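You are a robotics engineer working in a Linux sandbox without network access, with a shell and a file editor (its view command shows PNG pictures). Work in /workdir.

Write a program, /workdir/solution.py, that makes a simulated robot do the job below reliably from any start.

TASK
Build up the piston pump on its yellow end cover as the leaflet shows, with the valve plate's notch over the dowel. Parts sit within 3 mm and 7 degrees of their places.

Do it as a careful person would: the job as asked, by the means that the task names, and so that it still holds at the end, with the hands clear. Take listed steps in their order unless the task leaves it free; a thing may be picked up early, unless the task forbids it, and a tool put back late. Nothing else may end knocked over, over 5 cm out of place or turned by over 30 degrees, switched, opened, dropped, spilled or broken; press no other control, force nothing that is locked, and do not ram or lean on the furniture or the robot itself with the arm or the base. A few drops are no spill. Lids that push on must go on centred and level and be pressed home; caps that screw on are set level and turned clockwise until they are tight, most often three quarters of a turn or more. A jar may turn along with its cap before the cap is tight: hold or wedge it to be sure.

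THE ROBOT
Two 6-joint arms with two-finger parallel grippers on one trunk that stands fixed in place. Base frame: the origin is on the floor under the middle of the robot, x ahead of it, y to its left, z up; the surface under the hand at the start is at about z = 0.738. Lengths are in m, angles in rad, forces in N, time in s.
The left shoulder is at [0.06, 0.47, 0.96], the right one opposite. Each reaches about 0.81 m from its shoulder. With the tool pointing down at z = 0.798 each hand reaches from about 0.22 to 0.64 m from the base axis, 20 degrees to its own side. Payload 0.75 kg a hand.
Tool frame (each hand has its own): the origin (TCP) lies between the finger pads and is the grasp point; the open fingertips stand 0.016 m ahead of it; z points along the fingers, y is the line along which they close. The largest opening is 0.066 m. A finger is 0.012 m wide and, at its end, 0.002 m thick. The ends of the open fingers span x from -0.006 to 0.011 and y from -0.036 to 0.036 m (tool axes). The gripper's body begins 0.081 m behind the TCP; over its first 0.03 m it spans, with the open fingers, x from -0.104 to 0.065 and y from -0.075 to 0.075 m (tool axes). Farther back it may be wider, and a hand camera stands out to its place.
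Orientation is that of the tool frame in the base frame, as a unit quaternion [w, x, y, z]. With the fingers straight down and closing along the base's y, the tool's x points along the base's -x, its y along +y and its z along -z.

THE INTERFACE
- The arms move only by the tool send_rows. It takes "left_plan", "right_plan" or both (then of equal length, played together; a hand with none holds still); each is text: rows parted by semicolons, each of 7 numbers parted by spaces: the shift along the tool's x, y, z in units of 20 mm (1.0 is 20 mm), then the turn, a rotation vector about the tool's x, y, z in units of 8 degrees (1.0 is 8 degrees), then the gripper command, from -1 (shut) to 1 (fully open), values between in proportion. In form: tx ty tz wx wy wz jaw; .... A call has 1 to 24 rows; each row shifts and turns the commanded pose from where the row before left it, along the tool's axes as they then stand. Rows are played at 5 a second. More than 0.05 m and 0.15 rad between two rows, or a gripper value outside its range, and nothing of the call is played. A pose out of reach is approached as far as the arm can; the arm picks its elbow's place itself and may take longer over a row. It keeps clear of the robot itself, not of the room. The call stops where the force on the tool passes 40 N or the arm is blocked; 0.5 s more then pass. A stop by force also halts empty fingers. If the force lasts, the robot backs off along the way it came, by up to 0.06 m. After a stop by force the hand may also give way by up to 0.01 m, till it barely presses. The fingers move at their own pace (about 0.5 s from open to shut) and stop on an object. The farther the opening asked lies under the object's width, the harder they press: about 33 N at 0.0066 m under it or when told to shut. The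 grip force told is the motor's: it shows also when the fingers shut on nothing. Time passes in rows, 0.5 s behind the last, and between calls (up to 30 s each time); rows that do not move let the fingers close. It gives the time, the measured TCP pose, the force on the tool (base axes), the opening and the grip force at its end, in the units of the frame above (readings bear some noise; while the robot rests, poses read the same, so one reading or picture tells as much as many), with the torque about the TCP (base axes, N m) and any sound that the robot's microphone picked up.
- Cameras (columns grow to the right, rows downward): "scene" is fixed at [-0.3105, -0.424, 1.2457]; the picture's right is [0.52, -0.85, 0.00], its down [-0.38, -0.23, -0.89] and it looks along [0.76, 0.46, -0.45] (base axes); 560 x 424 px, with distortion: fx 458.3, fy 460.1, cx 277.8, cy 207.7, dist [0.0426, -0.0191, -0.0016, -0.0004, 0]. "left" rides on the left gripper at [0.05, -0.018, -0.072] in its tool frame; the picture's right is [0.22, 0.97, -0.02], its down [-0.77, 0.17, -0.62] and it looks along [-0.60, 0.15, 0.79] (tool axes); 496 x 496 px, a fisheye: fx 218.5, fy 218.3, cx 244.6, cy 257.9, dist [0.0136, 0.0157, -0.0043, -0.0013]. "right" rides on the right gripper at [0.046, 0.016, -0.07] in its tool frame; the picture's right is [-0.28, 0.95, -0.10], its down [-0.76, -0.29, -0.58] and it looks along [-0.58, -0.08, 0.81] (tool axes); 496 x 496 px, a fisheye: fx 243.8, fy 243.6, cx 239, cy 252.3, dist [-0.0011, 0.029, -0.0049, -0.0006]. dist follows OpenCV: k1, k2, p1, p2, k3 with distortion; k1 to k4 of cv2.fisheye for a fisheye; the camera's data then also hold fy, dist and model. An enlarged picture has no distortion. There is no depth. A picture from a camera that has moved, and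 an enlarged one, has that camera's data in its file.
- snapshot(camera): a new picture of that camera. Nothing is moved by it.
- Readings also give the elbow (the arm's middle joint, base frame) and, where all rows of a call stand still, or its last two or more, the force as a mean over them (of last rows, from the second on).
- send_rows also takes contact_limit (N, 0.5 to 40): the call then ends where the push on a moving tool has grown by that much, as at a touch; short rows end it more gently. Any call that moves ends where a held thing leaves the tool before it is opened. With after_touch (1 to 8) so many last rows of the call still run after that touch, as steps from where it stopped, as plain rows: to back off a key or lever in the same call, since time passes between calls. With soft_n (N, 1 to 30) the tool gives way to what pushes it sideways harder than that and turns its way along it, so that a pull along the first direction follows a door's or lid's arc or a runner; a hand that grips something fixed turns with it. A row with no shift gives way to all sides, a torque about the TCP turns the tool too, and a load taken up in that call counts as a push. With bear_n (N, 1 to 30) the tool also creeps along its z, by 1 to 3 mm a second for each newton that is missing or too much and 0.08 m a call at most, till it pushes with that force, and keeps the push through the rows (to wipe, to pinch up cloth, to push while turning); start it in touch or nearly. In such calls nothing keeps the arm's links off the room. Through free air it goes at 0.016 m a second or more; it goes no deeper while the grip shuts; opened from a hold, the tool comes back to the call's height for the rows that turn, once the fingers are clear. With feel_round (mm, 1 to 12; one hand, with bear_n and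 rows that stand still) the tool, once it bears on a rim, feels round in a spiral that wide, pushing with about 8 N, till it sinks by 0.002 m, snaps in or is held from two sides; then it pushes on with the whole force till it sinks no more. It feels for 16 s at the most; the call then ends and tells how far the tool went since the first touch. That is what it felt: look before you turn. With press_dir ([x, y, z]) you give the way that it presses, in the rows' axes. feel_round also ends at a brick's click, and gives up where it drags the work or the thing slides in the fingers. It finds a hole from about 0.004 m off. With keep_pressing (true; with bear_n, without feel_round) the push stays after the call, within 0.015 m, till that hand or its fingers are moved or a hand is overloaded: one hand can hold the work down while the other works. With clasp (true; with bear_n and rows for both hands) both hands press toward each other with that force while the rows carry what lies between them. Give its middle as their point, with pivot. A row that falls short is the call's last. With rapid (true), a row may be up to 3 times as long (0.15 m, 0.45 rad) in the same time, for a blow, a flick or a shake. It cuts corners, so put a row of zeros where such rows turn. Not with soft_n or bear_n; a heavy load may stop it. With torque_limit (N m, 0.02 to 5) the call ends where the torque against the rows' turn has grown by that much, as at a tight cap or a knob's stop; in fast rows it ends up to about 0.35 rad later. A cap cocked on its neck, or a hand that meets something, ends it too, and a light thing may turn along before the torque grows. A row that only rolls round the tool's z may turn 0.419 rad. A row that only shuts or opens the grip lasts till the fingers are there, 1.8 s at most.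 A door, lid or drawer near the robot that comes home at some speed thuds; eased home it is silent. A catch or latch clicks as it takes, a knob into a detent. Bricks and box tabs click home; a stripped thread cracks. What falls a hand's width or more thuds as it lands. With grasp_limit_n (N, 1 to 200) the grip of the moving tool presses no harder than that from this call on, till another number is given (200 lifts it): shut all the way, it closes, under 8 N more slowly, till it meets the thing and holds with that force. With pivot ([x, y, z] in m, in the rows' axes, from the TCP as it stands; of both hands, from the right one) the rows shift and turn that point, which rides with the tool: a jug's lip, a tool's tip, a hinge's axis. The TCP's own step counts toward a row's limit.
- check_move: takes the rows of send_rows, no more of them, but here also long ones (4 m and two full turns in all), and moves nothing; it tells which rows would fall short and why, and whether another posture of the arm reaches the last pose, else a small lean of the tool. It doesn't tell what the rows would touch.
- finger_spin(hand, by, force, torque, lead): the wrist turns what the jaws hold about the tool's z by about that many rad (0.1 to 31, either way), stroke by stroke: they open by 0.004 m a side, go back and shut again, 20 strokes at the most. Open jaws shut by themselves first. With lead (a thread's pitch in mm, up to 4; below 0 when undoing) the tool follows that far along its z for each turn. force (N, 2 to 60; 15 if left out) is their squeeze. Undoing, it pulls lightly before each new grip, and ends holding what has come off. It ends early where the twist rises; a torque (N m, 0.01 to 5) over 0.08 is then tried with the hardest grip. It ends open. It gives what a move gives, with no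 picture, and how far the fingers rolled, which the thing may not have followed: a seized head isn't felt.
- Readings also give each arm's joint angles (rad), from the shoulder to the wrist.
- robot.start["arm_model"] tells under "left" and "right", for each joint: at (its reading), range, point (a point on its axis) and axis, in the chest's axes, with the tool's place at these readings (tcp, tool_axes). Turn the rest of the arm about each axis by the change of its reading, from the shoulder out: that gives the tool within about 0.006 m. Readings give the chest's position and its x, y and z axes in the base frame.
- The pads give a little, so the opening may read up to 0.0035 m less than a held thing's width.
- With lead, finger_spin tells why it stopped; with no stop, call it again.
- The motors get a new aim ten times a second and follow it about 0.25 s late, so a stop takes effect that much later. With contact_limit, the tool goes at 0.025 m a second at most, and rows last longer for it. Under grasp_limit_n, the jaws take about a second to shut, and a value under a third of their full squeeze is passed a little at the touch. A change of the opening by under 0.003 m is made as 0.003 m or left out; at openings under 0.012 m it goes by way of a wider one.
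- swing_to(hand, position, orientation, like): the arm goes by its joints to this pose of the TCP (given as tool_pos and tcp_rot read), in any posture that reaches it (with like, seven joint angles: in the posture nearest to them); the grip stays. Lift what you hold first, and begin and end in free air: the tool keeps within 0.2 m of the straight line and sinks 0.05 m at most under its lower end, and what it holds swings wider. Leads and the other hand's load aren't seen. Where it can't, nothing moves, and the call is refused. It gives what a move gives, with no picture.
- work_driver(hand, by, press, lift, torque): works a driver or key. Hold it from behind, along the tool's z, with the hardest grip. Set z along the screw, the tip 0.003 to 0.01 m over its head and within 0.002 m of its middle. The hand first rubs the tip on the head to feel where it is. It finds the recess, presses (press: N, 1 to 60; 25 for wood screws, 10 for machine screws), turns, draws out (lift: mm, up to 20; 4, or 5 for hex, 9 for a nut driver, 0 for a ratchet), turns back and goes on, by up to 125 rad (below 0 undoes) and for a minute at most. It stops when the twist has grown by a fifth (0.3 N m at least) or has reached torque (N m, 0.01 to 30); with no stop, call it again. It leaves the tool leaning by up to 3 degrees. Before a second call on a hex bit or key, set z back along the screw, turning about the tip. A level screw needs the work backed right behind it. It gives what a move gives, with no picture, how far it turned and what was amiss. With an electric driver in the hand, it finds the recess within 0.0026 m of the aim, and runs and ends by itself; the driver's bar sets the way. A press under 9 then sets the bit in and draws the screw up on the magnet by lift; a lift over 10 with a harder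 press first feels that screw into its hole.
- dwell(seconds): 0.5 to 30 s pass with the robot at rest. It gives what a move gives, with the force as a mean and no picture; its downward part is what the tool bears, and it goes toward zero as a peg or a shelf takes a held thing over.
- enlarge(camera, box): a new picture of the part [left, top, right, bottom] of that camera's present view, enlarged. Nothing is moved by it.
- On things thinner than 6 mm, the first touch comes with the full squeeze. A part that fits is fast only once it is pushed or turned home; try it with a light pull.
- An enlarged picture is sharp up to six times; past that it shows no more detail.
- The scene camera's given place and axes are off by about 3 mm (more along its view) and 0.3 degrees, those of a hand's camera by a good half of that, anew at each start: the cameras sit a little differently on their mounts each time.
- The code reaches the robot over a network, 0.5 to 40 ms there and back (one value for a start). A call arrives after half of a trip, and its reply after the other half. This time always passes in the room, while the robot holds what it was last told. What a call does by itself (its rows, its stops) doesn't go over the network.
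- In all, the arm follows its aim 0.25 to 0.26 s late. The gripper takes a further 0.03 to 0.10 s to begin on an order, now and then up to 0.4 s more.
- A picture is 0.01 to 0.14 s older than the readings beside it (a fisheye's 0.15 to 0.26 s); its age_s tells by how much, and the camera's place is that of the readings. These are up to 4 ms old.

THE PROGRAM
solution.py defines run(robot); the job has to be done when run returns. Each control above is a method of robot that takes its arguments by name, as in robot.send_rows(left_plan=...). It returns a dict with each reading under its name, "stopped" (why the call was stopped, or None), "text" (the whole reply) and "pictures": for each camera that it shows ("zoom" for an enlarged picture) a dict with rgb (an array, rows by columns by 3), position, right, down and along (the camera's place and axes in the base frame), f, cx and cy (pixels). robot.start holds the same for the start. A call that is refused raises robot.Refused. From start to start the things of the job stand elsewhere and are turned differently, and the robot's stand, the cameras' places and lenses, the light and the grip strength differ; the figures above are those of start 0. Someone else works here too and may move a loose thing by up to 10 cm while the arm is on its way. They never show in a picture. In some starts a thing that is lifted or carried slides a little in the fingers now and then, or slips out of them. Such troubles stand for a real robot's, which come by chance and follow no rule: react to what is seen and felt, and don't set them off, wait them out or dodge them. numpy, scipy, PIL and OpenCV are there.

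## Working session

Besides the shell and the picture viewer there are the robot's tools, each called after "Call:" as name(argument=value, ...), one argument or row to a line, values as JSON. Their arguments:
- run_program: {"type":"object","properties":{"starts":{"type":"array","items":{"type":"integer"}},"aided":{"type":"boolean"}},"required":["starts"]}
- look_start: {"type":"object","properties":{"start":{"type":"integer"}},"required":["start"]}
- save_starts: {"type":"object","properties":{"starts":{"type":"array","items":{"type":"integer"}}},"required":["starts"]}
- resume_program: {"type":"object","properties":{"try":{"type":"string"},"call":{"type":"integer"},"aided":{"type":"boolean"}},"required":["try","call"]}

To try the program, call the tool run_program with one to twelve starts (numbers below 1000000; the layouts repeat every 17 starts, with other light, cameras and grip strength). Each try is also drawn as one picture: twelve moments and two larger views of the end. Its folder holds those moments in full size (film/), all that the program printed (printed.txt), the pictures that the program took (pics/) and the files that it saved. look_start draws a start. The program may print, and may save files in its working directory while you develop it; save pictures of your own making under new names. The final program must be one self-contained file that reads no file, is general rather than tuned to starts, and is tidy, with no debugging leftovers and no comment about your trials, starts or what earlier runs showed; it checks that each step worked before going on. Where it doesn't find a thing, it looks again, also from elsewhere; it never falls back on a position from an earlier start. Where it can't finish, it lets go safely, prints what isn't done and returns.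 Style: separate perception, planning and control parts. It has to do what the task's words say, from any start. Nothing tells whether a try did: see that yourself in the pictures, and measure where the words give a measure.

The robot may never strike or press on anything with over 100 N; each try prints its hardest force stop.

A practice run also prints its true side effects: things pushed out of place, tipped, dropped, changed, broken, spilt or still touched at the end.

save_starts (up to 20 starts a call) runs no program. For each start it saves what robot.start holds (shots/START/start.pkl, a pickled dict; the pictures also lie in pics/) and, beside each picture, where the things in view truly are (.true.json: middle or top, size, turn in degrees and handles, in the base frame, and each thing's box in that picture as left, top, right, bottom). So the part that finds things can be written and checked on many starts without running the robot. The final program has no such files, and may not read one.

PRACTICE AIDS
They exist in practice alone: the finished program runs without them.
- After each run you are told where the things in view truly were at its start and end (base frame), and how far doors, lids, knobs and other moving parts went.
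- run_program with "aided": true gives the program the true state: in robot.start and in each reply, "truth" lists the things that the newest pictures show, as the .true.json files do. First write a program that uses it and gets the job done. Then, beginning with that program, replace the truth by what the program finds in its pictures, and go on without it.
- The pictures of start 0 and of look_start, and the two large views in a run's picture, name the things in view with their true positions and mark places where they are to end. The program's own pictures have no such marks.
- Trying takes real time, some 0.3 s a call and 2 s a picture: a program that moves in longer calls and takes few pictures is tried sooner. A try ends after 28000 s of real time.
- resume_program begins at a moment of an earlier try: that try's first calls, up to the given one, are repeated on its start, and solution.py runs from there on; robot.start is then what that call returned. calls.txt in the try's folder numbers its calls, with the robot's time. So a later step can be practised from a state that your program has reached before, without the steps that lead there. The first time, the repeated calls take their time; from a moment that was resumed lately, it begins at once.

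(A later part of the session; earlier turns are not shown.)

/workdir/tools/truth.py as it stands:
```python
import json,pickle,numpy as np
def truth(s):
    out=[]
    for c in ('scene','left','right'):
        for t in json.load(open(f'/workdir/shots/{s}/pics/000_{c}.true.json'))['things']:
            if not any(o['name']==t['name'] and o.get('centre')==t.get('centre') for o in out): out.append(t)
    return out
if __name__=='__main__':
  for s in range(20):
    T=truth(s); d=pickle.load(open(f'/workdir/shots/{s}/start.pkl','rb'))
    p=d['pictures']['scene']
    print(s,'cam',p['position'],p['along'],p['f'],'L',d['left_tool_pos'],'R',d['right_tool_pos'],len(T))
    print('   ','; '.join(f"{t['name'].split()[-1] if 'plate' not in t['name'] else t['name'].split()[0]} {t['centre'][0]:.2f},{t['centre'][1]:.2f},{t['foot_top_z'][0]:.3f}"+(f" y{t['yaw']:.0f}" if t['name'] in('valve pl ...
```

View /workdir/v/a.png

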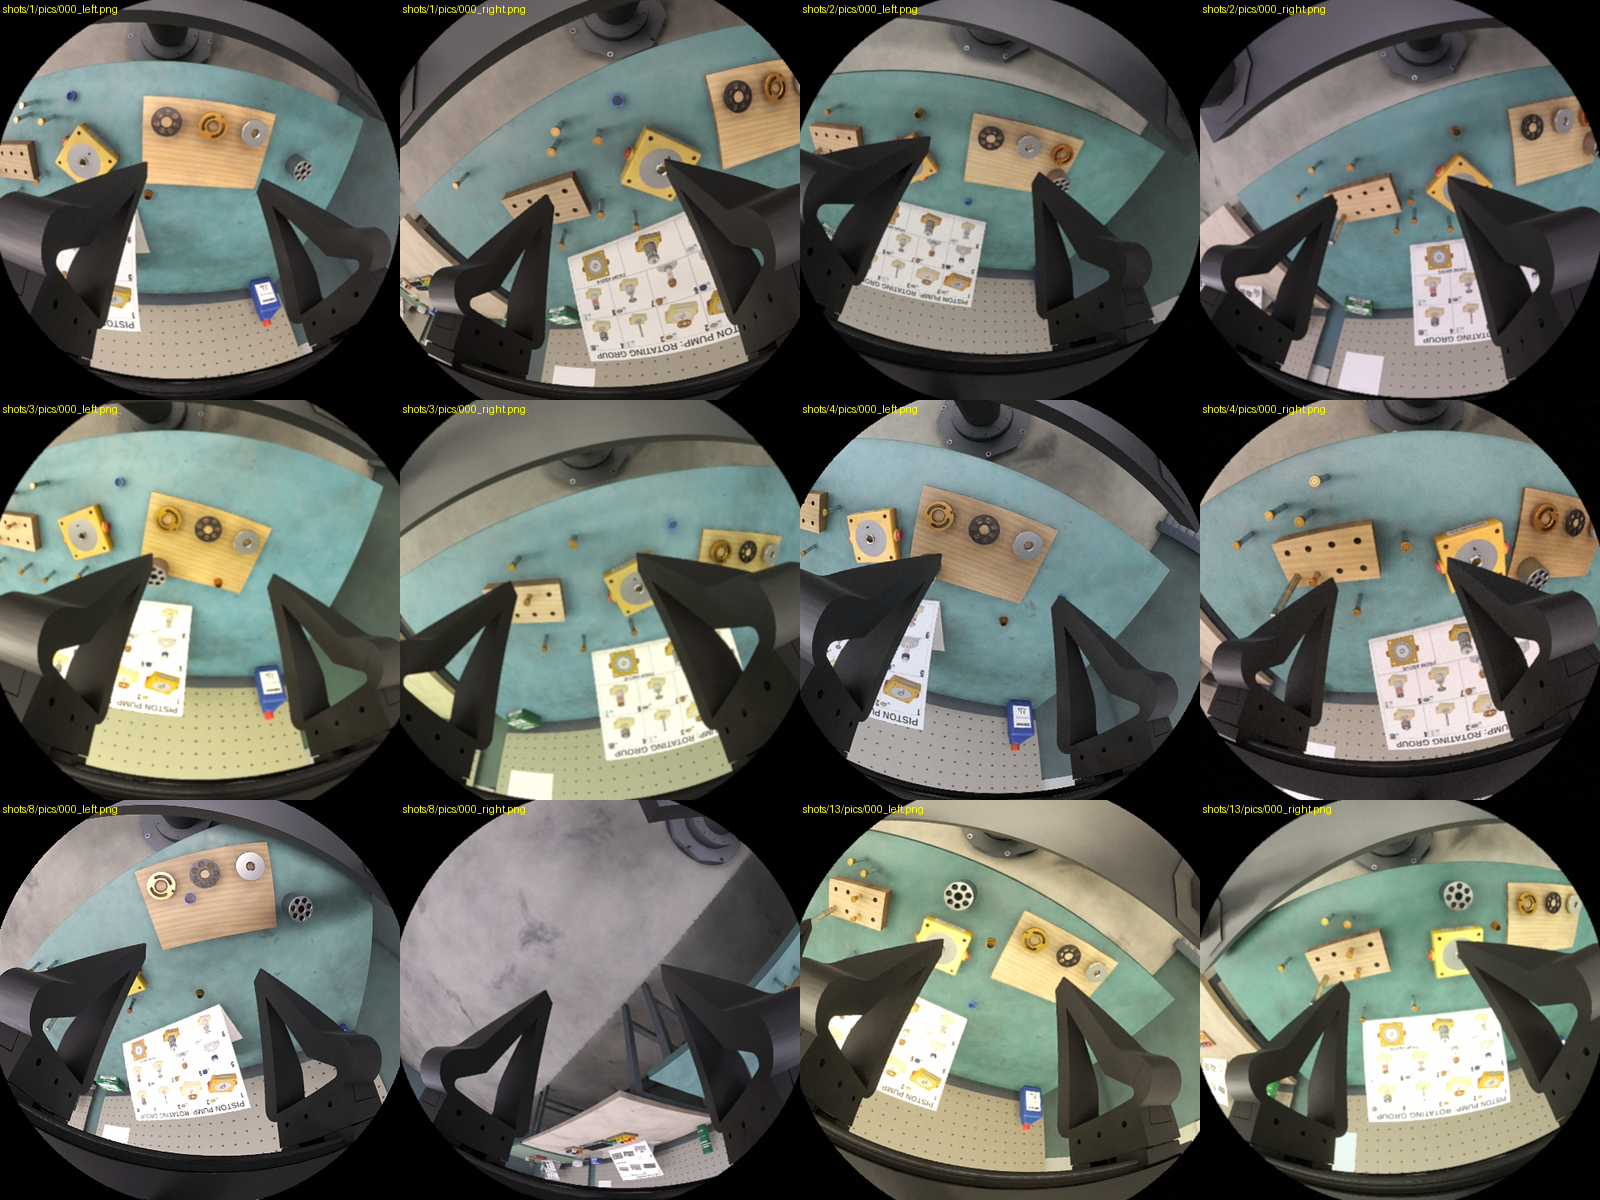

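View /workdir/v/b.png

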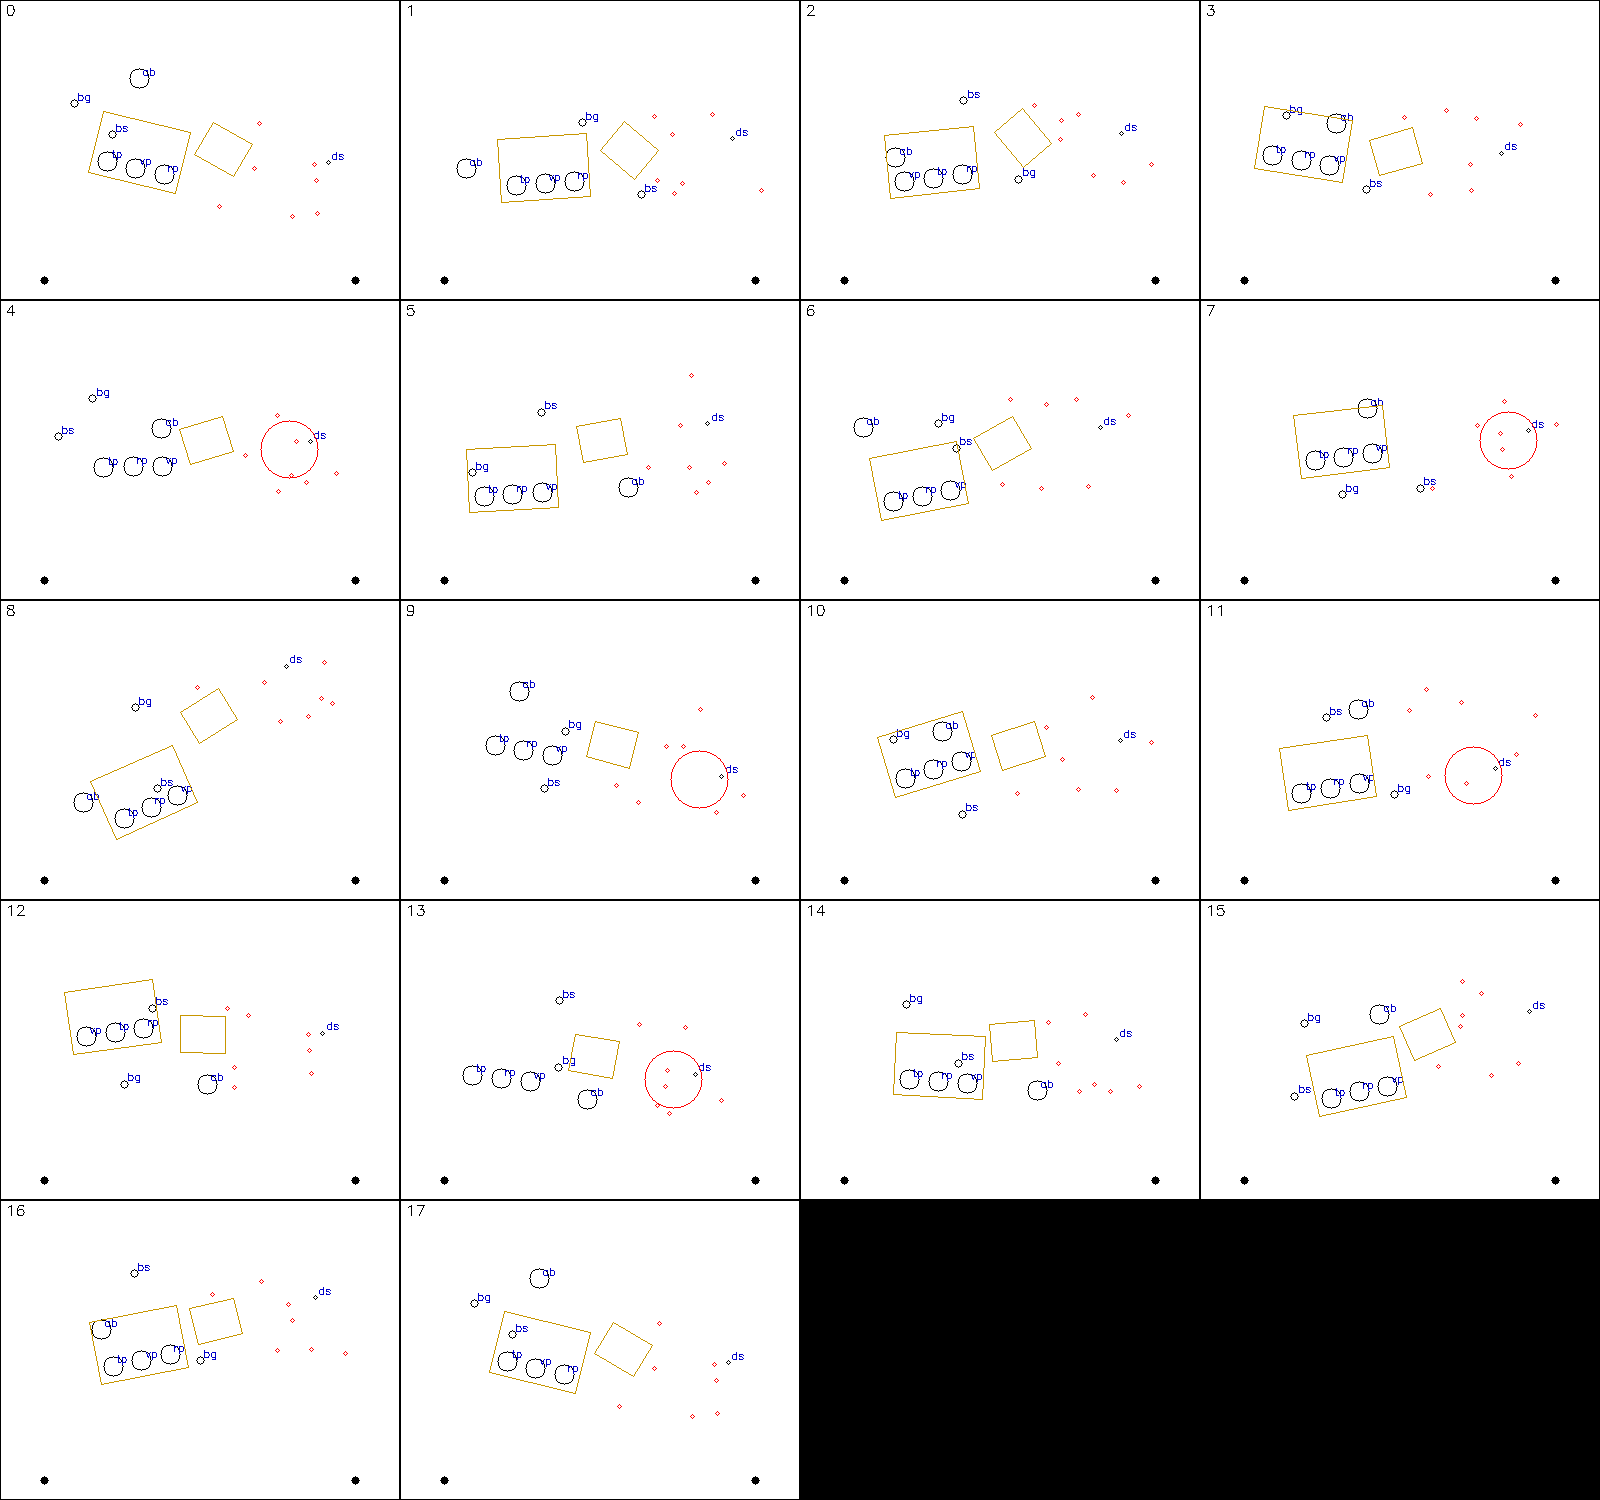

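```bash
cd /workdir; cat > solution.py <<'E'
import numpy as np, time, os, sys
from scipy.spatial.transform import Rotation as Ro
np.set_printoptions(precision=4,suppress=True,linewidth=200)
def run(robot):
    print(os.getcwd(), os.cpu_count(), sys.version)
    def show(tag,r):
        print(tag,r['time'],r['left_tool_pos'],r['left_tcp_rot'],r['left_joint angles'],r['left_ft_force'],r['left_width'],r['stopped'],list(r['pictures']),round(time.time()-t0,1))
    t0=time.time()
    show('start',robot.start)
    def go(rows,**k):
        return robot.send_rows(left_plan=';'.join(' '.join('%.5f'%v for v in r) for r in rows),**k)
    for i in range(2):
        r=go([[0,0,0,0,0,0,1]]);show('zero',r)
    print(r['text']); print(r.keys())
    r=go([[-.5,-.3,.6,0,0,0,1]]*10);show('big',r)
    for i in range(2):
        r=go([[0,0,0,0,0,0,1]]);show('zero',r)
    r=robot.dwell(seconds=5);show('dwell',r)
    for ax in range(3):
        for sg in (1,-1):
            for i in range(8):
                row=[0]*6+[1];row[ax]=sg*.05
                r=go([row]);show('ax%d %d'%(ax,sg),r)
    r=robot.snapshot(camera='left'); print(r.keys(),r['text'],time.time()-t0)
    r=robot.enlarge(camera='left',box=[150,100,350,300]); print(r.keys(),r['text'],time.time()-t0,{k:(v if k!='rgb' else v.shape) for k,v in r['pictures']['zoom'].items()})
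    r=robot.enlarge(camera='left',box=[30,100,130,150]); print(r.keys(),r['text'],time.time()-t0,{k:(v if k!='rgb' else v.shape) for k,v in r['pictures']['zoom'].items()})
    r=robot.check_move(left_plan="-20 0 0 0 0 0 1"); print(r)
E
```

```text
(no output)
```

Call:
run_program(
  starts=[0],
)

```text
start 0: the program ran to its end; ended at 45 s after 58 calls; force stops 0; side effects: none; picture: runs/003_start0/film.png
truly, at the start (base frame, m): valve plate middle [0.4, 0.194, 0.759], turned 22.0 degrees; cylinder barrel middle [0.671, 0.183, 0.759], turned -27.0 degrees; barrel spring middle [0.501, 0.265, 0.752], turned 157.0 degrees; ball guide middle [0.595, 0.38, 0.745], turned 25.0 degrees; retainer plate middle [0.38, 0.108, 0.758], turned 76.0 degrees; drive shaft middle [0.417, -0.388, 0.806], turned -79.0 degrees; thrust plate middle [0.421, 0.279, 0.76], turned -1.0 degrees; pump piston middle [0.282, -0.06, 0.765], turned -112.0 degrees; pump piston middle [0.252, -0.28, 0.765], turned -88.0 degrees; pump piston middle [0.362, -0.353, 0.769], turned -48.0 degrees; pump piston middle [0.263, -0.355, 0.765], turned -37.0 degrees; pump piston middle [0.536, -0.181, 0.765], turned -76.0 degrees; pump piston middle [0.397, -0.164, 0.765], turned -95.0 degrees; pump piston middle [0.411, -0.347, 0.769], turned 35.0 degrees; parts board middle [0.447, 0.183, 0.748], turned -104.0 degrees; pump end cover middle [0.456, -0.071, 0.757], turned -120.0 degrees
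truly, at the end (base frame, m): valve plate middle [0.4, 0.194, 0.759], turned 22.0 degrees; cylinder barrel middle [0.671, 0.183, 0.759], turned -27.0 degrees; barrel spring middle [0.501, 0.265, 0.752], turned 157.0 degrees; ball guide middle [0.595, 0.38, 0.745], turned 25.0 degrees; retainer plate middle [0.38, 0.108, 0.758], turned 76.0 degrees; drive shaft middle [0.417, -0.388, 0.806], turned -79.0 degrees; thrust plate middle [0.421, 0.279, 0.76], turned -1.0 degrees; pump piston middle [0.282, -0.06, 0.765], turned -112.0 degrees; pump piston middle [0.252, -0.28, 0.765], turned -88.0 degrees; pump piston middle [0.362, -0.353, 0.769], turned -48.0 degrees; pump piston middle [0.263, -0.355, 0.765], turned -37.0 degrees; pump piston middle [0.536, -0.181, 0.765], turned -76.0 degrees; pump piston middle [0.397, -0.164, 0.765], turned -95.0 degrees; pump piston middle [0.411, -0.347, 0.769], turned 35.0 degrees; parts board middle [0.447, 0.183, 0.748], turned -104.0 degrees; pump end cover middle [0.456, -0.071, 0.757], turned -120.0 degrees
 0.583, 0.0, 1.213, 0.0, 1.367, 0.661] [-0.2, 1.2, 0.6] 0.0661 None [] 22.9
ax2 -1 39.7 [0.4574, 0.1612, 0.9108] [-0.008, -0.001, 1.0, 0.007] [0.661, 0.583, 0.0, 1.213, 0.0, 1.367, 0.661] [-1.0, 1.6, 1.2] 0.0661 None [] 23.5
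ax2 -1 40.4 [0.4574, 0.1612, 0.9108] [-0.008, -0.001, 1.0, 0.007] [0.661, 0.583, 0.0, 1.213, 0.0, 1.367, 0.661] [-0.7, 0.7, 0.2] 0.0661 None [] 24.0
ax2 -1 41.1 [0.4572, 0.1614, 0.9108] [-0.008, -0.001, 1.0, 0.007] [0.661, 0.583, 0.0, 1.213, 0.0, 1.367, 0.661] [-2.4, 1.6, 0.0] 0.0661 None [] 24.4
ax2 -1 41.9 [0.4569, 0.1616, 0.9108] [-0.009, -0.001, 1.0, 0.008] [0.661, 0.583, 0.0, 1.213, 0.0, 1.368, 0.661] [-1.1, 1.3, 0.3] 0.0661 None [] 24.9
ax2 -1 42.5 [0.4561, 0.1621, 0.9105] [-0.01, -0.001, 1.0, 0.009] [0.661, 0.583, 0.0, 1.213, 0.0, 1.374, 0.661] [-4.1, 3.1, -0.3] 0.0661 None [] 25.3
ax2 -1 43.3 [0.4556, 0.1625, 0.9105] [-0.012, -0.001, 1.0, 0.009] [0.661, 0.583, 0.0, 1.213, 0.0, 1.377, 0.661] [-3.0, 3.0, -0.6] 0.0661 None [] 25.7
ax2 -1 44.0 [0.4555, 0.1626, 0.9106] [-0.012, -0.001, 1.0, 0.01] [0.661, 0.583, 0.0, 1.213, 0.0, 1.377, 0.661] [-3.2, 2.6, -1.1] 0.0661 None [] 26.2
ax2 -1 44.7 [0.4551, 0.1629, 0.9107] [-0.013, -0.001, 1.0, 0.011] [0.661, 0.583, 0.0, 1.213, 0.0, 1.381, 0.661] [-2.2, 2.9, -1.1] 0.0661 None [] 26.6
dict_keys(['stopped', 'text', 'taken', 'pictures']) taken 27.49775719642639
dict_keys(['stopped', 'text', '1.89 times; it has an f, cx and cy of its own', 'pictures']) 1.89 times; it has an f, cx and cy of its own 27.903944492340088 {'position': array([0.4058, 0.1428, 0.984 ]), 'right': array([-0.2246,  0.9734,  0.0443]), 'down': array([0.7852, 0.154 , 0.5998]), 'along': array([ 0.577 ,  0.1695, -0.7989]), 'f': 413.1, 'cx': 232.0, 'cy': 402.1, 'age_s': 0.213, 'rgb': (496, 496, 3)}
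dict_keys(['stopped', 'text', '1.46 times; it has an f, cx and cy of its own', 'pictures']) 1.46 times; it has an f, cx and cy of its own 28.3354549407959 {'position': array([0.4058, 0.1428, 0.984 ]), 'right': array([-0.2246,  0.9734,  0.0443]), 'down': array([0.7852, 0.1539, 0.5998]), 'along': array([ 0.577 ,  0.1695, -0.7989]), 'f': 319.8, 'cx': 685.6, 'cy': 685.6, 'age_s': 0.2, 'rgb': (496, 496, 3)}
{'stopped': None, 'text': 'left hand would fall short: row 1 (row 1: the arm is stretched; short by 0.304 m and 0.0 rad; no clear posture reaches the last pose from here)', 'left hand would fall short': 'row 1 (row 1: the arm is stretched; short by 0.304 m and 0.0 rad; no clear posture reaches the last pose from here)', 'pictures': {}}
```

```bash
cd /workdir; head -78 runs/003*/printed.txt | cut -c1-190
```

```text
/workdir/runs/003_start0 2 3.13.15 (main, Aug  5 2026, 12:25:43) [GCC 15.3.0]
start 0.0 [0.3569, 0.2183, 1.0366] [-0.009, 0.001, 1.0, 0.008] [0.703, 0.117, 0.0, 1.503, 0.0, 1.546, 0.702] [0.8, 0.0, -0.3] 0.0661 None ['scene', 'right', 'left'] 0.0
zero 0.7 [0.3566, 0.2187, 1.0366] [-0.01, 0.001, 1.0, 0.009] [0.703, 0.117, 0.0, 1.503, 0.0, 1.548, 0.702] [-0.4, 0.9, -0.3] 0.0661 None [] 0.5
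zero 1.4 [0.3566, 0.2187, 1.0366] [-0.01, 0.001, 1.0, 0.009] [0.703, 0.117, 0.0, 1.503, 0.0, 1.548, 0.702] [-0.3, 1.2, -0.8] 0.0661 None [] 0.9
time: 1.4
left_tool_pos: [0.3566, 0.2187, 1.0366]
left_tcp_rot: [-0.01, 0.001, 1.0, 0.009]
left_ft_force: [-0.3, 1.2, -0.8]
left_mean force: [-0.49, 0.89, -0.75]
left_ft_torque: [-0.09, -0.03, -0.01]
left_width: 0.0661
left_grip_force: 0.2
left_joint angles: [0.703, 0.117, 0.0, 1.503, 0.0, 1.548, 0.702]
left_elbow: [0.1319, 0.4089, 1.2511]
right_tool_pos: [0.336, -0.1052, 1.0454]
right_tcp_rot: [-0.007, -0.003, 1.0, -0.008]
right_ft_force: [1.3, 2.0, 1.3]
right_mean force: [1.76, 2.07, 1.41]
right_ft_torque: [0.03, 0.07, -0.02]
right_width: 0.0661
right_grip_force: 0.0
right_joint angles: [0.923, 0.367, 0.0, 1.117, 0.002, 1.681, 0.916]
right_elbow: [0.1579, -0.34, 1.2188]
left joints allow a turn about the tool's z of: [3.665, -2.269]
chest position: [-0.0002, 0.0, 0.9598]
chest axes: [[1.0, 0.0, 0.0], [0.0, 1.0, 0.0], [0.0, 0.0, 1.0]]
dict_keys(['stopped', 'text', 'time', 'left_tool_pos', 'left_tcp_rot', 'left_ft_force', 'left_mean force', 'left_ft_torque', 'left_width', 'left_grip_force', 'left_joint angles', 'left_elbow
big 4.0 [0.4501, 0.1589, 0.9142] [-0.013, 0.002, 1.0, 0.011] [0.674, 0.574, 0.0, 1.215, 0.0, 1.386, 0.668] [-6.3, 4.5, -1.2] 0.0661 None [] 2.5
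zero 4.7 [0.4507, 0.1584, 0.9139] [-0.013, 0.002, 1.0, 0.011] [0.674, 0.578, 0.0, 1.213, 0.0, 1.386, 0.668] [-6.5, 5.0, -0.7] 0.0661 None [] 2.9
zero 5.4 [0.4507, 0.1584, 0.9139] [-0.013, 0.002, 1.0, 0.011] [0.674, 0.578, 0.0, 1.213, 0.0, 1.386, 0.668] [-7.2, 5.4, -1.3] 0.0661 None [] 3.3
dwell 10.9 [0.4507, 0.1584, 0.9139] [-0.013, 0.002, 1.0, 0.011] [0.674, 0.578, 0.0, 1.213, 0.0, 1.386, 0.668] [-6.1, 4.7, -1.1] 0.0661 None [] 6.5
ax0 1 11.6 [0.4509, 0.1585, 0.9139] [-0.012, 0.002, 1.0, 0.011] [0.674, 0.578, 0.0, 1.213, 0.0, 1.384, 0.668] [-4.5, 3.1, -0.1] 0.0661 None [] 7.1
ax0 1 12.3 [0.4514, 0.1582, 0.9137] [-0.011, 0.002, 1.0, 0.01] [0.674, 0.578, 0.0, 1.213, 0.0, 1.381, 0.668] [-0.3, 0.1, 1.2] 0.0661 None [] 7.6
ax0 1 13.0 [0.4517, 0.1579, 0.9137] [-0.01, 0.002, 1.0, 0.009] [0.674, 0.578, 0.0, 1.213, 0.0, 1.379, 0.668] [2.2, -2.5, 0.1] 0.0661 None [] 8.0
ax0 1 13.7 [0.4516, 0.1581, 0.913] [-0.01, 0.002, 1.0, 0.009] [0.674, 0.578, 0.0, 1.216, 0.0, 1.377, 0.668] [4.5, -3.7, 1.4] 0.0661 None [] 8.4
ax0 1 14.4 [0.451, 0.1585, 0.9117] [-0.011, 0.002, 1.0, 0.01] [0.674, 0.578, 0.0, 1.22, 0.0, 1.375, 0.668] [4.4, -4.5, 1.1] 0.0661 None [] 8.9
ax0 1 15.1 [0.4504, 0.1593, 0.9101] [-0.012, 0.002, 1.0, 0.011] [0.674, 0.578, 0.0, 1.225, 0.0, 1.372, 0.668] [6.0, -3.9, 0.1] 0.0661 None [] 9.3
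ax0 1 15.8 [0.4503, 0.1593, 0.9101] [-0.012, 0.002, 1.0, 0.011] [0.674, 0.578, 0.0, 1.227, 0.0, 1.372, 0.668] [5.9, -4.5, 0.4] 0.0661 None [] 9.7
ax0 1 16.5 [0.4498, 0.1595, 0.9094] [-0.013, 0.001, 1.0, 0.011] [0.674, 0.578, 0.0, 1.229, 0.0, 1.372, 0.67] [6.6, -4.5, 0.1] 0.0661 None [] 10.3
ax0 -1 17.2 [0.4498, 0.1595, 0.9094] [-0.013, 0.001, 1.0, 0.011] [0.674, 0.578, 0.0, 1.229, 0.0, 1.372, 0.67] [5.8, -3.6, 0.2] 0.0661 None [] 10.9
ax0 -1 17.9 [0.4498, 0.1595, 0.9094] [-0.013, 0.001, 1.0, 0.011] [0.674, 0.578, 0.0, 1.229, 0.0, 1.372, 0.67] [3.0, -2.9, -0.8] 0.0661 None [] 11.4
ax0 -1 18.6 [0.4497, 0.1596, 0.9094] [-0.013, 0.001, 1.0, 0.011] [0.674, 0.578, 0.0, 1.229, 0.0, 1.372, 0.67] [-1.9, 1.8, -1.1] 0.0661 None [] 11.8
ax0 -1 19.3 [0.4492, 0.1601, 0.9095] [-0.015, 0.001, 1.0, 0.012] [0.674, 0.578, 0.0, 1.229, 0.0, 1.375, 0.67] [-3.7, 2.6, -1.4] 0.0661 None [] 12.2
ax0 -1 20.0 [0.4492, 0.1601, 0.9099] [-0.015, 0.001, 1.0, 0.013] [0.674, 0.578, 0.0, 1.227, 0.0, 1.377, 0.67] [-4.9, 3.7, -2.0] 0.0661 None [] 12.7
ax0 -1 20.7 [0.4503, 0.1592, 0.912] [-0.013, 0.001, 1.0, 0.011] [0.674, 0.578, 0.0, 1.22, 0.0, 1.379, 0.67] [-6.2, 4.7, -1.6] 0.0661 None [] 13.1
ax0 -1 21.4 [0.4503, 0.1592, 0.9121] [-0.013, 0.001, 1.0, 0.011] [0.674, 0.578, 0.0, 1.22, 0.0, 1.379, 0.67] [-6.7, 3.8, -1.3] 0.0661 None [] 13.6
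ax0 -1 22.1 [0.4513, 0.1583, 0.9139] [-0.012, 0.002, 1.0, 0.01] [0.674, 0.578, 0.0, 1.213, 0.0, 1.382, 0.668] [-6.9, 4.6, -1.3] 0.0661 None [] 14.0
ax1 1 22.8 [0.4517, 0.1588, 0.9139] [-0.012, 0.002, 1.0, 0.01] [0.672, 0.578, 0.0, 1.213, 0.0, 1.382, 0.667] [-3.5, 3.0, 0.0] 0.0661 None [] 14.7
ax1 1 23.6 [0.4518, 0.1588, 0.9139] [-0.012, 0.002, 1.0, 0.01] [0.672, 0.578, 0.0, 1.213, 0.0, 1.382, 0.667] [-4.8, 3.0, -0.2] 0.0661 None [] 15.1
ax1 1 24.2 [0.4525, 0.1592, 0.9138] [-0.011, 0.002, 1.0, 0.009] [0.67, 0.578, 0.0, 1.213, 0.0, 1.382, 0.665] [-0.9, -0.5, 1.0] 0.0661 None [] 15.6
ax1 1 24.9 [0.4532, 0.1593, 0.9139] [-0.01, 0.002, 1.0, 0.009] [0.668, 0.578, 0.0, 1.213, 0.0, 1.379, 0.665] [2.9, -2.8, 0.8] 0.0661 None [] 15.9
ax1 1 25.7 [0.4531, 0.1606, 0.9128] [-0.011, 0.002, 1.0, 0.009] [0.667, 0.578, 0.0, 1.216, 0.0, 1.377, 0.663] [4.4, -5.0, 0.8] 0.0661 None [] 16.3
ax1 1 26.4 [0.4535, 0.1613, 0.9121] [-0.012, 0.002, 1.0, 0.009] [0.665, 0.578, 0.0, 1.218, 0.0, 1.377, 0.661] [4.0, -4.0, 1.4] 0.0661 None [] 16.6
ax1 1 27.1 [0.4539, 0.1624, 0.9115] [-0.012, 0.002, 1.0, 0.009] [0.663, 0.578, 0.0, 1.22, 0.0, 1.375, 0.66] [4.6, -4.0, 0.1] 0.0661 None [] 16.9
ax1 1 27.8 [0.4536, 0.1642, 0.9098] [-0.013, 0.001, 1.0, 0.011] [0.661, 0.578, 0.0, 1.227, 0.0, 1.374, 0.658] [5.9, -5.5, -0.1] 0.0661 None [] 17.3
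ax1 -1 28.5 [0.4536, 0.1642, 0.9096] [-0.014, 0.001, 1.0, 0.011] [0.661, 0.578, 0.0, 1.227, 0.0, 1.374, 0.658] [5.0, -3.4, -0.1] 0.0661 None [] 17.8
ax1 -1 29.2 [0.4536, 0.1642, 0.9096] [-0.014, 0.001, 1.0, 0.011] [0.661, 0.578, 0.0, 1.227, 0.0, 1.374, 0.658] [1.5, -2.2, -0.2] 0.0661 None [] 18.1
ax1 -1 29.9 [0.4536, 0.1642, 0.9097] [-0.014, 0.001, 1.0, 0.011] [0.661, 0.578, 0.0, 1.227, 0.0, 1.374, 0.658] [-0.3, -0.8, -0.5] 0.0661 None [] 18.4
ax1 -1 30.6 [0.4535, 0.1643, 0.9097] [-0.014, 0.001, 1.0, 0.011] [0.661, 0.578, 0.0, 1.227, 0.0, 1.374, 0.658] [-1.8, 1.3, -1.3] 0.0661 None [] 18.8
ax1 -1 31.3 [0.4532, 0.1645, 0.9097] [-0.015, 0.001, 1.0, 0.012] [0.661, 0.578, 0.0, 1.227, 0.0, 1.375, 0.658] [-4.2, 3.5, -1.5] 0.0661 None [] 19.1
ax1 -1 32.0 [0.4533, 0.1642, 0.9105] [-0.014, 0.001, 1.0, 0.011] [0.661, 0.578, 0.0, 1.225, 0.0, 1.377, 0.658] [-3.8, 3.9, -1.3] 0.0661 None [] 19.4
ax1 -1 32.7 [0.4542, 0.1635, 0.9128] [-0.013, 0.001, 1.0, 0.01] [0.661, 0.578, 0.0, 1.216, 0.0, 1.382, 0.66] [-5.6, 4.5, -1.2] 0.0661 None [] 19.7
ax1 -1 33.4 [0.4549, 0.1631, 0.9138] [-0.011, 0.0, 1.0, 0.01] [0.661, 0.578, 0.0, 1.213, 0.0, 1.382, 0.661] [-6.2, 5.8, -1.3] 0.0661 None [] 20.1
ax2 1 34.1 [0.4549, 0.1631, 0.9138] [-0.011, 0.0, 1.0, 0.01] [0.661, 0.578, 0.0, 1.213, 0.0, 1.382, 0.661] [-5.6, 6.8, -2.2] 0.0661 None [] 20.6
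ax2 1 34.8 [0.4551, 0.1629, 0.9135] [-0.011, -0.001, 1.0, 0.01] [0.661, 0.578, 0.0, 1.213, 0.0, 1.381, 0.661] [-5.0, 4.8, 0.0] 0.0661 None [] 20.9
ax2 1 35.5 [0.4555, 0.1627, 0.9131] [-0.011, -0.001, 1.0, 0.01] [0.661, 0.579, 0.0, 1.213, 0.0, 1.379, 0.661] [-4.8, 3.7, 0.4] 0.0661 None [] 21.2
ax2 1 36.2 [0.4564, 0.1619, 0.913] [-0.009, -0.001, 1.0, 0.008] [0.661, 0.579, 0.0, 1.213, 0.0, 1.374, 0.661] [-1.5, 1.4, 0.9] 0.0661 None [] 21.5
ax2 1 36.9 [0.4568, 0.1616, 0.913] [-0.008, -0.001, 1.0, 0.007] [0.661, 0.579, 0.0, 1.213, 0.0, 1.372, 0.661] [-1.0, 1.4, 2.1] 0.0661 None [] 21.9
ax2 1 37.6 [0.4568, 0.1615, 0.9117] [-0.008, -0.001, 1.0, 0.007] [0.661, 0.581, 0.0, 1.213, 0.0, 1.37, 0.661] [-1.3, 2.3, 1.1] 0.0661 None [] 22.2
ax2 1 38.3 [0.4573, 0.1613, 0.9109] [-0.008, -0.001, 1.0, 0.007] [0.661, 0.583, 0.0, 1.213, 0.0, 1.367, 0.661] [-1.7, 1.2, 1.7] 0.0661 None [] 22.5
ax2 1 39.0 [0.4574, 0.1612, 0.9108] [-0.008, -0.001, 1.0, 0.007] [0.661, 0.583, 0.0, 1.213, 0.0, 1.367, 0.661] [-0.2, 1.2, 0.6] 0.0661 None [] 22.9
ax2 -1 39.7 [0.4574, 0.1612, 0.9108] [-0.008, -0.001, 1.0, 0.007] [0.661, 0.583, 0.0, 1.213, 0.0, 1.367, 0.661] [-1.0, 1.6, 1.2] 0.0661 None [] 23.5
ax2 -1 40.4 [0.4574, 0.1612, 0.9108] [-0.008, -0.001, 1.0, 0.007] [0.661, 0.583, 0.0, 1.213, 0.0, 1.367, 0.661] [-0.7, 0.7, 0.2] 0.0661 None [] 24.0
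ax2 -1 41.1 [0.4572, 0.1614, 0.9108] [-0.008, -0.001, 1.0, 0.007] [0.661, 0.583, 0.0, 1.213, 0.0, 1.367, 0.661] [-2.4, 1.6, 0.0] 0.0661 None [] 24.4
ax2 -1 41.9 [0.4569, 0.1616, 0.9108] [-0.009, -0.001, 1.0, 0.008] [0.661, 0.583, 0.0, 1.213, 0.0, 1.368, 0.661] [-1.1, 1.3, 0.3] 0.0661 None [] 24.9
ax2 -1 42.5 [0.4561, 0.1621, 0.9105] [-0.01, -0.001, 1.0, 0.009] [0.661, 0.583, 0.0, 1.213, 0.0, 1.374, 0.661] [-4.1, 3.1, -0.3] 0.0661 None [] 25.3
ax2 -1 43.3 [0.4556, 0.1625, 0.9105] [-0.012, -0.001, 1.0, 0.009] [0.661, 0.583, 0.0, 1.213, 0.0, 1.377, 0.661] [-3.0, 3.0, -0.6] 0.0661 None [] 25.7
ax2 -1 44.0 [0.4555, 0.1626, 0.9106] [-0.012, -0.001, 1.0, 0.01] [0.661, 0.583, 0.0, 1.213, 0.0, 1.377, 0.661] [-3.2, 2.6, -1.1] 0.0661 None [] 26.2
```

```bash
cd /workdir; mkdir -p src exp; cat > exp/kin.py <<'E'
import numpy as np, time, pickle
from scipy.spatial.transform import Rotation as Ro
np.set_printoptions(precision=4,suppress=True,linewidth=200)
def Rx(a): c,s=np.cos(a),np.sin(a); return np.array([[1,0,0],[0,c,-s],[0,s,c]])
def Ry(a): c,s=np.cos(a),np.sin(a); return np.array([[c,0,s],[0,1,0],[-s,0,c]])
def Rz(a): c,s=np.cos(a),np.sin(a); return np.array([[c,-s,0],[s,c,0],[0,0,1]])
def pose(R,p):
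    T=np.eye(4);T[:3,:3]=R;T[:3,3]=p;return T
inv=np.linalg.inv
UP=np.hypot(.3,.05955);BEND=np.arctan2(.05955,.3);FORE=.3;HAND=.19974
SG={'left':-1,'right':1}
def wrap(a): return (a+np.pi)%(2*np.pi)-np.pi
def fk(h,q,z0=0.9598):
    s=SG[h];A=Rz(s*q[0]);sh=np.array([.0598,-s*.47,z0])
    el=sh+A@Ry(q[1]+BEND)@[0,0,UP];B=A@Ry(q[1]+q[2]-np.pi/2);wr=el+B[:,0]*FORE
    R=B@Rx(s*q[3])@Ry(q[4])@Rx(s*q[5])@Ry(np.pi/2)
    return pose(R,wr+R[:,2]*HAND)
def ik(h,T,z0=0.9598):
    s=SG[h];w=T[:3,3]-T[:3,2]*HAND-[.0598,-s*.47,z0]
    a=np.arctan2(w[1],w[0]);r=np.hypot(w[0],w[1]);d=np.hypot(r,w[2])
    if d>UP+FORE: return None
    u=np.arctan2(r,w[2])-np.arccos((UP**2+d*d-FORE**2)/(2*UP*d))
    e=np.arccos((d*d-UP**2-FORE**2)/(2*UP*FORE))
    M=(Rz(a)@Ry(u+e-np.pi/2)).T@T[:3,:3]@Ry(-np.pi/2)
    return np.array([s*a,u-BEND,e+BEND,s*np.arctan2(M[1,0],-M[2,0]),np.arccos(M[0,0]),s*np.arctan2(M[0,1],M[0,2])])
def jac(h,q):
    T=fk(h,q);J=np.zeros((6,6))
    for i in range(6):
        d=np.zeros(6);d[i]=1e-6;U=fk(h,q+d)
        J[:3,i]=(U[:3,3]-T[:3,3])/1e-6;J[3:,i]=Ro.from_matrix(U[:3,:3]@T[:3,:3].T).as_rotvec()/1e-6
    return J
def rd(r,h):
    q=r[h+'_tcp_rot'];return pose(Ro.from_quat(list(q[1:])+[q[0]]).as_matrix(),r[h+'_tool_pos'])
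def jr(r,h): return np.delete(np.array(r[h+'_joint angles']),2)
def tool(az,lean):
    "camera side of the hand toward az; fingers lean toward az by lean"
    return Rz(az)@Ry(-lean)@np.diag([1.,-1,-1])
class Arm:
    def __init__(s,robot,h,log):
        s.r=robot;s.h=h;s.last=robot.start;s.cmd=rd(robot.start,h);s.jaw=1;s.log=log
    def play(s,Ts,hold=0,**k):
        rows=[]
        for T in Ts:
            D=inv(s.cmd)@T;s.cmd=T
            rows.append(list(D[:3,3]/.02)+list(Ro.from_matrix(D[:3,:3]).as_rotvec()/np.radians(8))+[s.jaw])
        rows+=[[0]*6+[s.jaw]]*hold
        for i in range(0,len(rows),24):
            s.last=s.r.send_rows(**{s.h+'_plan':';'.join(' '.join('%.6f'%v for v in r) for r in rows[i:i+24])},**k)
            if s.last['stopped']: print('STOP',s.last['stopped'])
        s.log.append(('move',s.h,s.cmd.copy(),s.last));return s.last
    def goq(s,q,hold=2,**k):
        q0=ik(s.h,s.cmd);n=1
        while True:
            Ts=[fk(s.h,q0+(q-q0)*t) for t in np.linspace(0,1,n+1)]
            if all(np.linalg.norm(a[:3,3]-b[:3,3])<.03 and Ro.from_matrix(a[:3,:3].T@b[:3,:3]).magnitude()<.14 for a,b in zip(Ts,Ts[1:])):break
            n+=1
        return s.play(Ts[1:],hold,**k)
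    def go(s,T,hold=2,**k): return s.goq(ik(s.h,T),hold,**k)
    def snap(s):
        p=s.r.snapshot(camera=s.h);s.log.append(('snap',s.h,p,s.last));return p['pictures'][s.h]
    def zoom(s,box):
        p=s.r.enlarge(camera=s.h,box=[int(b) for b in box]);s.log.append(('zoom',s.h,p,s.last,box));return p['pictures']['zoom']
def camT(p): 
    R=np.array([p['right'],p['down'],p['along']]).T;u,_,v=np.linalg.svd(R);return pose(u@v,p['position'])
def projc(p,X):
    X=np.atleast_2d(X);m=p.get('model')
    if m=='fisheye':
        r=np.hypot(X[:,0],X[:,1])+1e-12;t=np.arctan2(r,X[:,2]);k=p['dist'];t2=t*t
        g=t*(1+t2*(k[0]+t2*(k[1]+t2*(k[2]+t2*k[3]))))/r;x,y=X[:,0]*g,X[:,1]*g
    else:
        x,y=X[:,0]/X[:,2],X[:,1]/X[:,2]
        if m=='radial':
            k=p['dist'];r2=x*x+y*y;g=1+r2*(k[0]+r2*(k[1]+r2*k[4]))
            x,y=x*g+2*k[2]*x*y+k[3]*(r2+2*x*x),y*g+k[2]*(r2+2*y*y)+2*k[3]*x*y
    return np.stack([p['f']*x+p['cx'],p.get('fy',p['f'])*y+p['cy']],1)
def proj(p,X,C=None):
    C=camT(p) if C is None else C
    return projc(p,(np.atleast_2d(X)-C[:3,3])@C[:3,:3])
E
cat > /tmp/a.py <<'E'
import sys; sys.path[:0]=['tools','exp']
from kin import *
from truth import *
from scipy.optimize import least_squares
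np.set_printoptions(precision=1)
for s in range(0,20,2):
    d=pickle.load(open(f'shots/{s}/start.pkl','rb'))
    for h in('left','right'):
        m=d['arm_model'][h];T=fk(h,np.delete(m['at'],2),0)
        p=d['pictures'][h];C=camT(p)
        th=[t for t in json.load(open(f'shots/{s}/pics/000_{h}.true.json'))['things'] if t['size'][0]<.1]
        if len(th)<5: continue
        X=np.array([t['centre'] for t in th]);b=np.array([t['box'] for t in th]);uv=(b[:,:2]+b[:,2:])/2
        f=lambda x:np.r_[(proj(p,X,pose(Ro.from_rotvec(x[3:]).as_matrix()@C[:3,:3],C[:3,3]+x[:3]))-uv).ravel(),x[:3]/.01]
        o=least_squares(f,np.zeros(6),loss='soft_l1')
        print(s,h[0],d['chest position'],(T[:3,3]+[.0002,0,0]-m['tcp'])*1e3,(ik(h,rd(d,h),d['chest position'][2])-jr(d,h))*1e3,'camerr',o.x[:3]*1e3,np.degrees(o.x[3:]),np.std(o.fun).round(1),len(th))
E
python3 /tmp/a.py
```

```text
Traceback (most recent call last):
  File "/tmp/a.py", line 13, in <module>
    X=np.array([t['centre'] for t in th]);b=np.array([t['box'] for t in th]);uv=(b[:,:2]+b[:,2:])/2
                                                      ~^^^^^^^
KeyError: 'box'
```

```bash
cd /workdir; sed -i "s/if t\['size'\]\[0\]<.1\]/if t['size'][0]<.1 and 'box' in t]/" /tmp/a.py; python3 /tmp/a.py; grep -oh '"[a-z_]*":' shots/*/pics/*.true.json | sort | uniq -c; grep -oh '{"name": "piston[^}]*}' shots/4/pics/*.true.json | head -2
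```

```text
0 l [-0.0002, 0.0, 0.9598] [-0.1 -0.  -0.1] [ 0.2  1.3 -2.5 -0.6  0.9 -0.8] camerr [-0.2 -5.3 -5.3] [ 2.8 -2.8 -4.4] 0.4 9
0 r [-0.0002, 0.0, 0.9598] [-0.1 -0.  -0.1] [-1.  -0.8 -0.9 -0.2  1.3  0.1] camerr [ 12.2 -12.   -2.8] [-0.4  1.5  0.8] 0.9 12
2 l [-0.0, -0.0002, 0.9601] [-0.1 -0.  -0.1] [ 0.3 -1.5  2.7  0.6 -4.3  0.4] camerr [-5.6  2.5 -5.3] [-0.3 -4.1 -2.3] 2.0 10
2 r [-0.0, -0.0002, 0.9601] [-0. -0.  0.] [-0.9 -0.5  1.  -0.5 -1.1  0.1] camerr [ 4.4  1.4 -4.4] [ 0.1 -1.1 -5.2] 1.0 13
4 l [-0.0001, 0.0001, 0.9599] [-0.  -0.   0.1] [-0.4 -0.1  0.7  0.6 -0.6 -1.4] camerr [14.  -0.6  8.8] [0.2 2.6 0.7] 3.2 11
4 r [-0.0001, 0.0001, 0.9599] [-0.1  0.  -0.1] [ 0.2  2.1 -3.2  0.2  3.2 -1.1] camerr [ 0.7 -1.6 -1.5] [ 0.9 -1.9  3.2] 1.5 13
6 l [-0.0, 0.0001, 0.9601] [ 0.  -0.  -0.1] [ 0.3  1.5 -1.6 -0.5  0.4 -0.7] camerr [ 7.1 13.6  4.2] [-0.6  4.5  3. ] 1.7 9
6 r [-0.0, 0.0001, 0.9601] [-0. -0. -0.] [ 0.4  0.4 -1.3 -0.1  0.7  1.4] camerr [-0.3  1.7 -5.3] [ 1.  -0.1 -0.9] 0.9 12
8 l [-0.0001, 0.0001, 0.9601] [-0.  -0.1 -0. ] [-0.6 -0.   1.  -1.2 -2.1  0.5] camerr [ 4.3  2.7 -1.9] [ 1.3  0.7 -1.3] 2.6 10
10 l [-0.0001, 0.0001, 0.9601] [-0.1 -0.  -0. ] [-0.8  2.1  0.7 -1.3 -0.6  1.4] camerr [-2.2 -2.8 -3.3] [-0.5 -1.6 -3.2] 0.5 9
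10 r [-0.0001, 0.0001, 0.9601] [-0.1  0.  -0. ] [ 0.4  0.2 -0.  -1.2 -0.4  1.4] camerr [-3.4 -5.2 -0.1] [1.6 0.7 0.4] 1.9 12
12 l [0.0001, 0.0001, 0.96] [-0.1  0.   0.1] [-0.8  3.5 -2.8 -0.1  1.6 -0.1] camerr [7.6 0.1 5. ] [ 0.1  2.9 -1.6] 2.4 9
12 r [0.0001, 0.0001, 0.96] [-0. -0. -0.] [ 0.1  0.4 -0.1 -1.8  0.2 -0.9] camerr [ 2.  -5.2 -8.9] [-1.5 -0.8  1.8] 3.9 12
14 l [-0.0001, -0.0001, 0.9601] [-0.1  0.  -0. ] [ 0.2  1.8 -0.6  0.7 -0.  -0.8] camerr [-13.1  20.4  -4.9] [-3.5 -2.2 -5.4] 2.0 10
14 r [-0.0001, -0.0001, 0.9601] [-0.1  0.  -0.1] [-0.2  1.5 -1.6 -1.8  0.5  0.9] camerr [ 4.5 -4.1  1.6] [-2.   1.3  1.5] 0.4 12
16 l [-0.0001, -0.0001, 0.96] [-0. -0.  0.] [-0.1  1.5 -2.4 -2.9  0.9  0.8] camerr [ 2.7 -6.4 -4.5] [ 2.3 -1.8  0.4] 0.9 10
16 r [-0.0001, -0.0001, 0.96] [-0.1  0.  -0. ] [-0.4  1.  -1.   0.3  0.5  0.9] camerr [ 8.8 -7.8  2. ] [2.2 3.  0.3] 1.6 12
18 l [0.0001, 0.0001, 0.96] [-0.1 -0.1 -0. ] [-0.3  0.4 -0.  -0.7  1.   0.7] camerr [ 1.1  2.4 -4.5] [ 2.  -0.9  1.2] 1.2 10
18 r [0.0001, 0.0001, 0.96] [ 0.  -0.1 -0.1] [-0.6 -0.3 -1.  -1.7  0.9  0.3] camerr [ 1.  -0.4 -3.8] [-0.4 -0.2 -1.9] 1.0 11
    838 "box":
    960 "centre":
    960 "foot_top_z":
    960 "name":
    960 "size":
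     60 "things":
    960 "tilt":
     60 "time_s":
    960 "yaw":
{"name": "piston block", "centre": [0.456, -0.271, 0.76], "size": [0.176, 0.096, 0.03], "yaw": -91.0, "tilt": 0, "foot_top_z": [0.745, 0.775], "box": [-24, 76, 58, 184]}
{"name": "piston block", "centre": [0.456, -0.271, 0.76], "size": [0.176, 0.096, 0.03], "yaw": -91.0, "tilt": 0, "foot_top_z": [0.745, 0.775], "box": [85, 147, 225, 234]}
```

```bash
cd /workdir; cat > exp/e1.py <<'E'
LIM=np.array([[-3.05,3.05],[-1.8,1.22],[.3,3.1],[-3.05,3.05],[.1,2.19],[-3.0,3.0]])
def ok(q): return q is not None and np.all(q>LIM[:,0]) and np.all(q<LIM[:,1])
def run(robot):
    log=[('start',robot.start)];t0=time.time()
    try: body(robot,log)
    finally: pickle.dump(log,open('log.pkl','wb')); print('real',t0,time.time()-t0)
def body(robot,log):
    tr=robot.start['truth']
    if isinstance(tr,dict): print(tr.keys()); tr=tr['things']
    A={h:Arm(robot,h,log) for h in SG}
    def szoom(X,r):
        p=robot.start['pictures']['scene'];u=proj(p,X)[0]
        try: z=robot.enlarge(camera='scene',box=[int(v) for v in np.clip([u[0]-r*4/3,u[1]-r,u[0]+r*4/3,u[1]+r],0,[559,423,559,423])]);log.append(('zoom','scene',z,None,None))
        except robot.Refused as e: print(e)
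    def park(h):
        s=SG[h];A[h].go(pose(tool(s*.9,.5),[.42,-s*.42,1.05]))
    for h in SG: park(h)
    log.append(('snap','scene',robot.snapshot(camera='scene'),None))
    for t in tr:
        if 'board' not in t['name'] and 'block' not in t['name'] and 'piston' not in t['name']: szoom(t['centre'],36)
    for h,names in(('left',['cover','valve','retainer','thrust','cylinder','spring','guide']),('right',['cover','shaft','pump piston'])):
        a=A[h];s=SG[h]
        for n in names:
            for t in [t for t in tr if n in t['name']][:3]:
                c=np.array(t['centre']);c[2]=t['foot_top_z'][1];az0=np.arctan2(c[1]+s*.47,c[0]-.06)
                for daz,lean,dz in((.4,.6,.16),(.35,.62,.05),(1.0,.1,.05),(.5,.75,.16)):
                    if n=='pump piston' and dz<.1: dz=.1
                    for k in range(12):
                        T=pose(tool(az0+s*max(.3,daz-.06*k),lean+.05*k),c+[0,0,dz]);q=ik(h,T)
                        if ok(q):break
                    else: print('no',n,daz);continue
                    a.goq(q);p=a.snap();u=proj(p,c)[0];d=np.linalg.norm(c-p['position'])
                    r=min(150,p['f']*(min(t['size'][0],.09)/2/d+.13))
                    if dz<.15: a.zoom([u[0]-r,u[1]-r,u[0]+r,u[1]+r]);log[-1]+=(n,)
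        park(h)
        for j in(0,-.55,-1,1):
            a.jaw=j;a.play([],4);p=a.snap();u=proj(p,rd(a.last,h)[:3,3])[0];r=45+30*(j+1);a.zoom([u[0]-r,u[1]-r,u[0]+r,u[1]+r]);log[-1]+=('jaw',)
E
cat exp/kin.py exp/e1.py > solution.py
```

```text
(no output)
```

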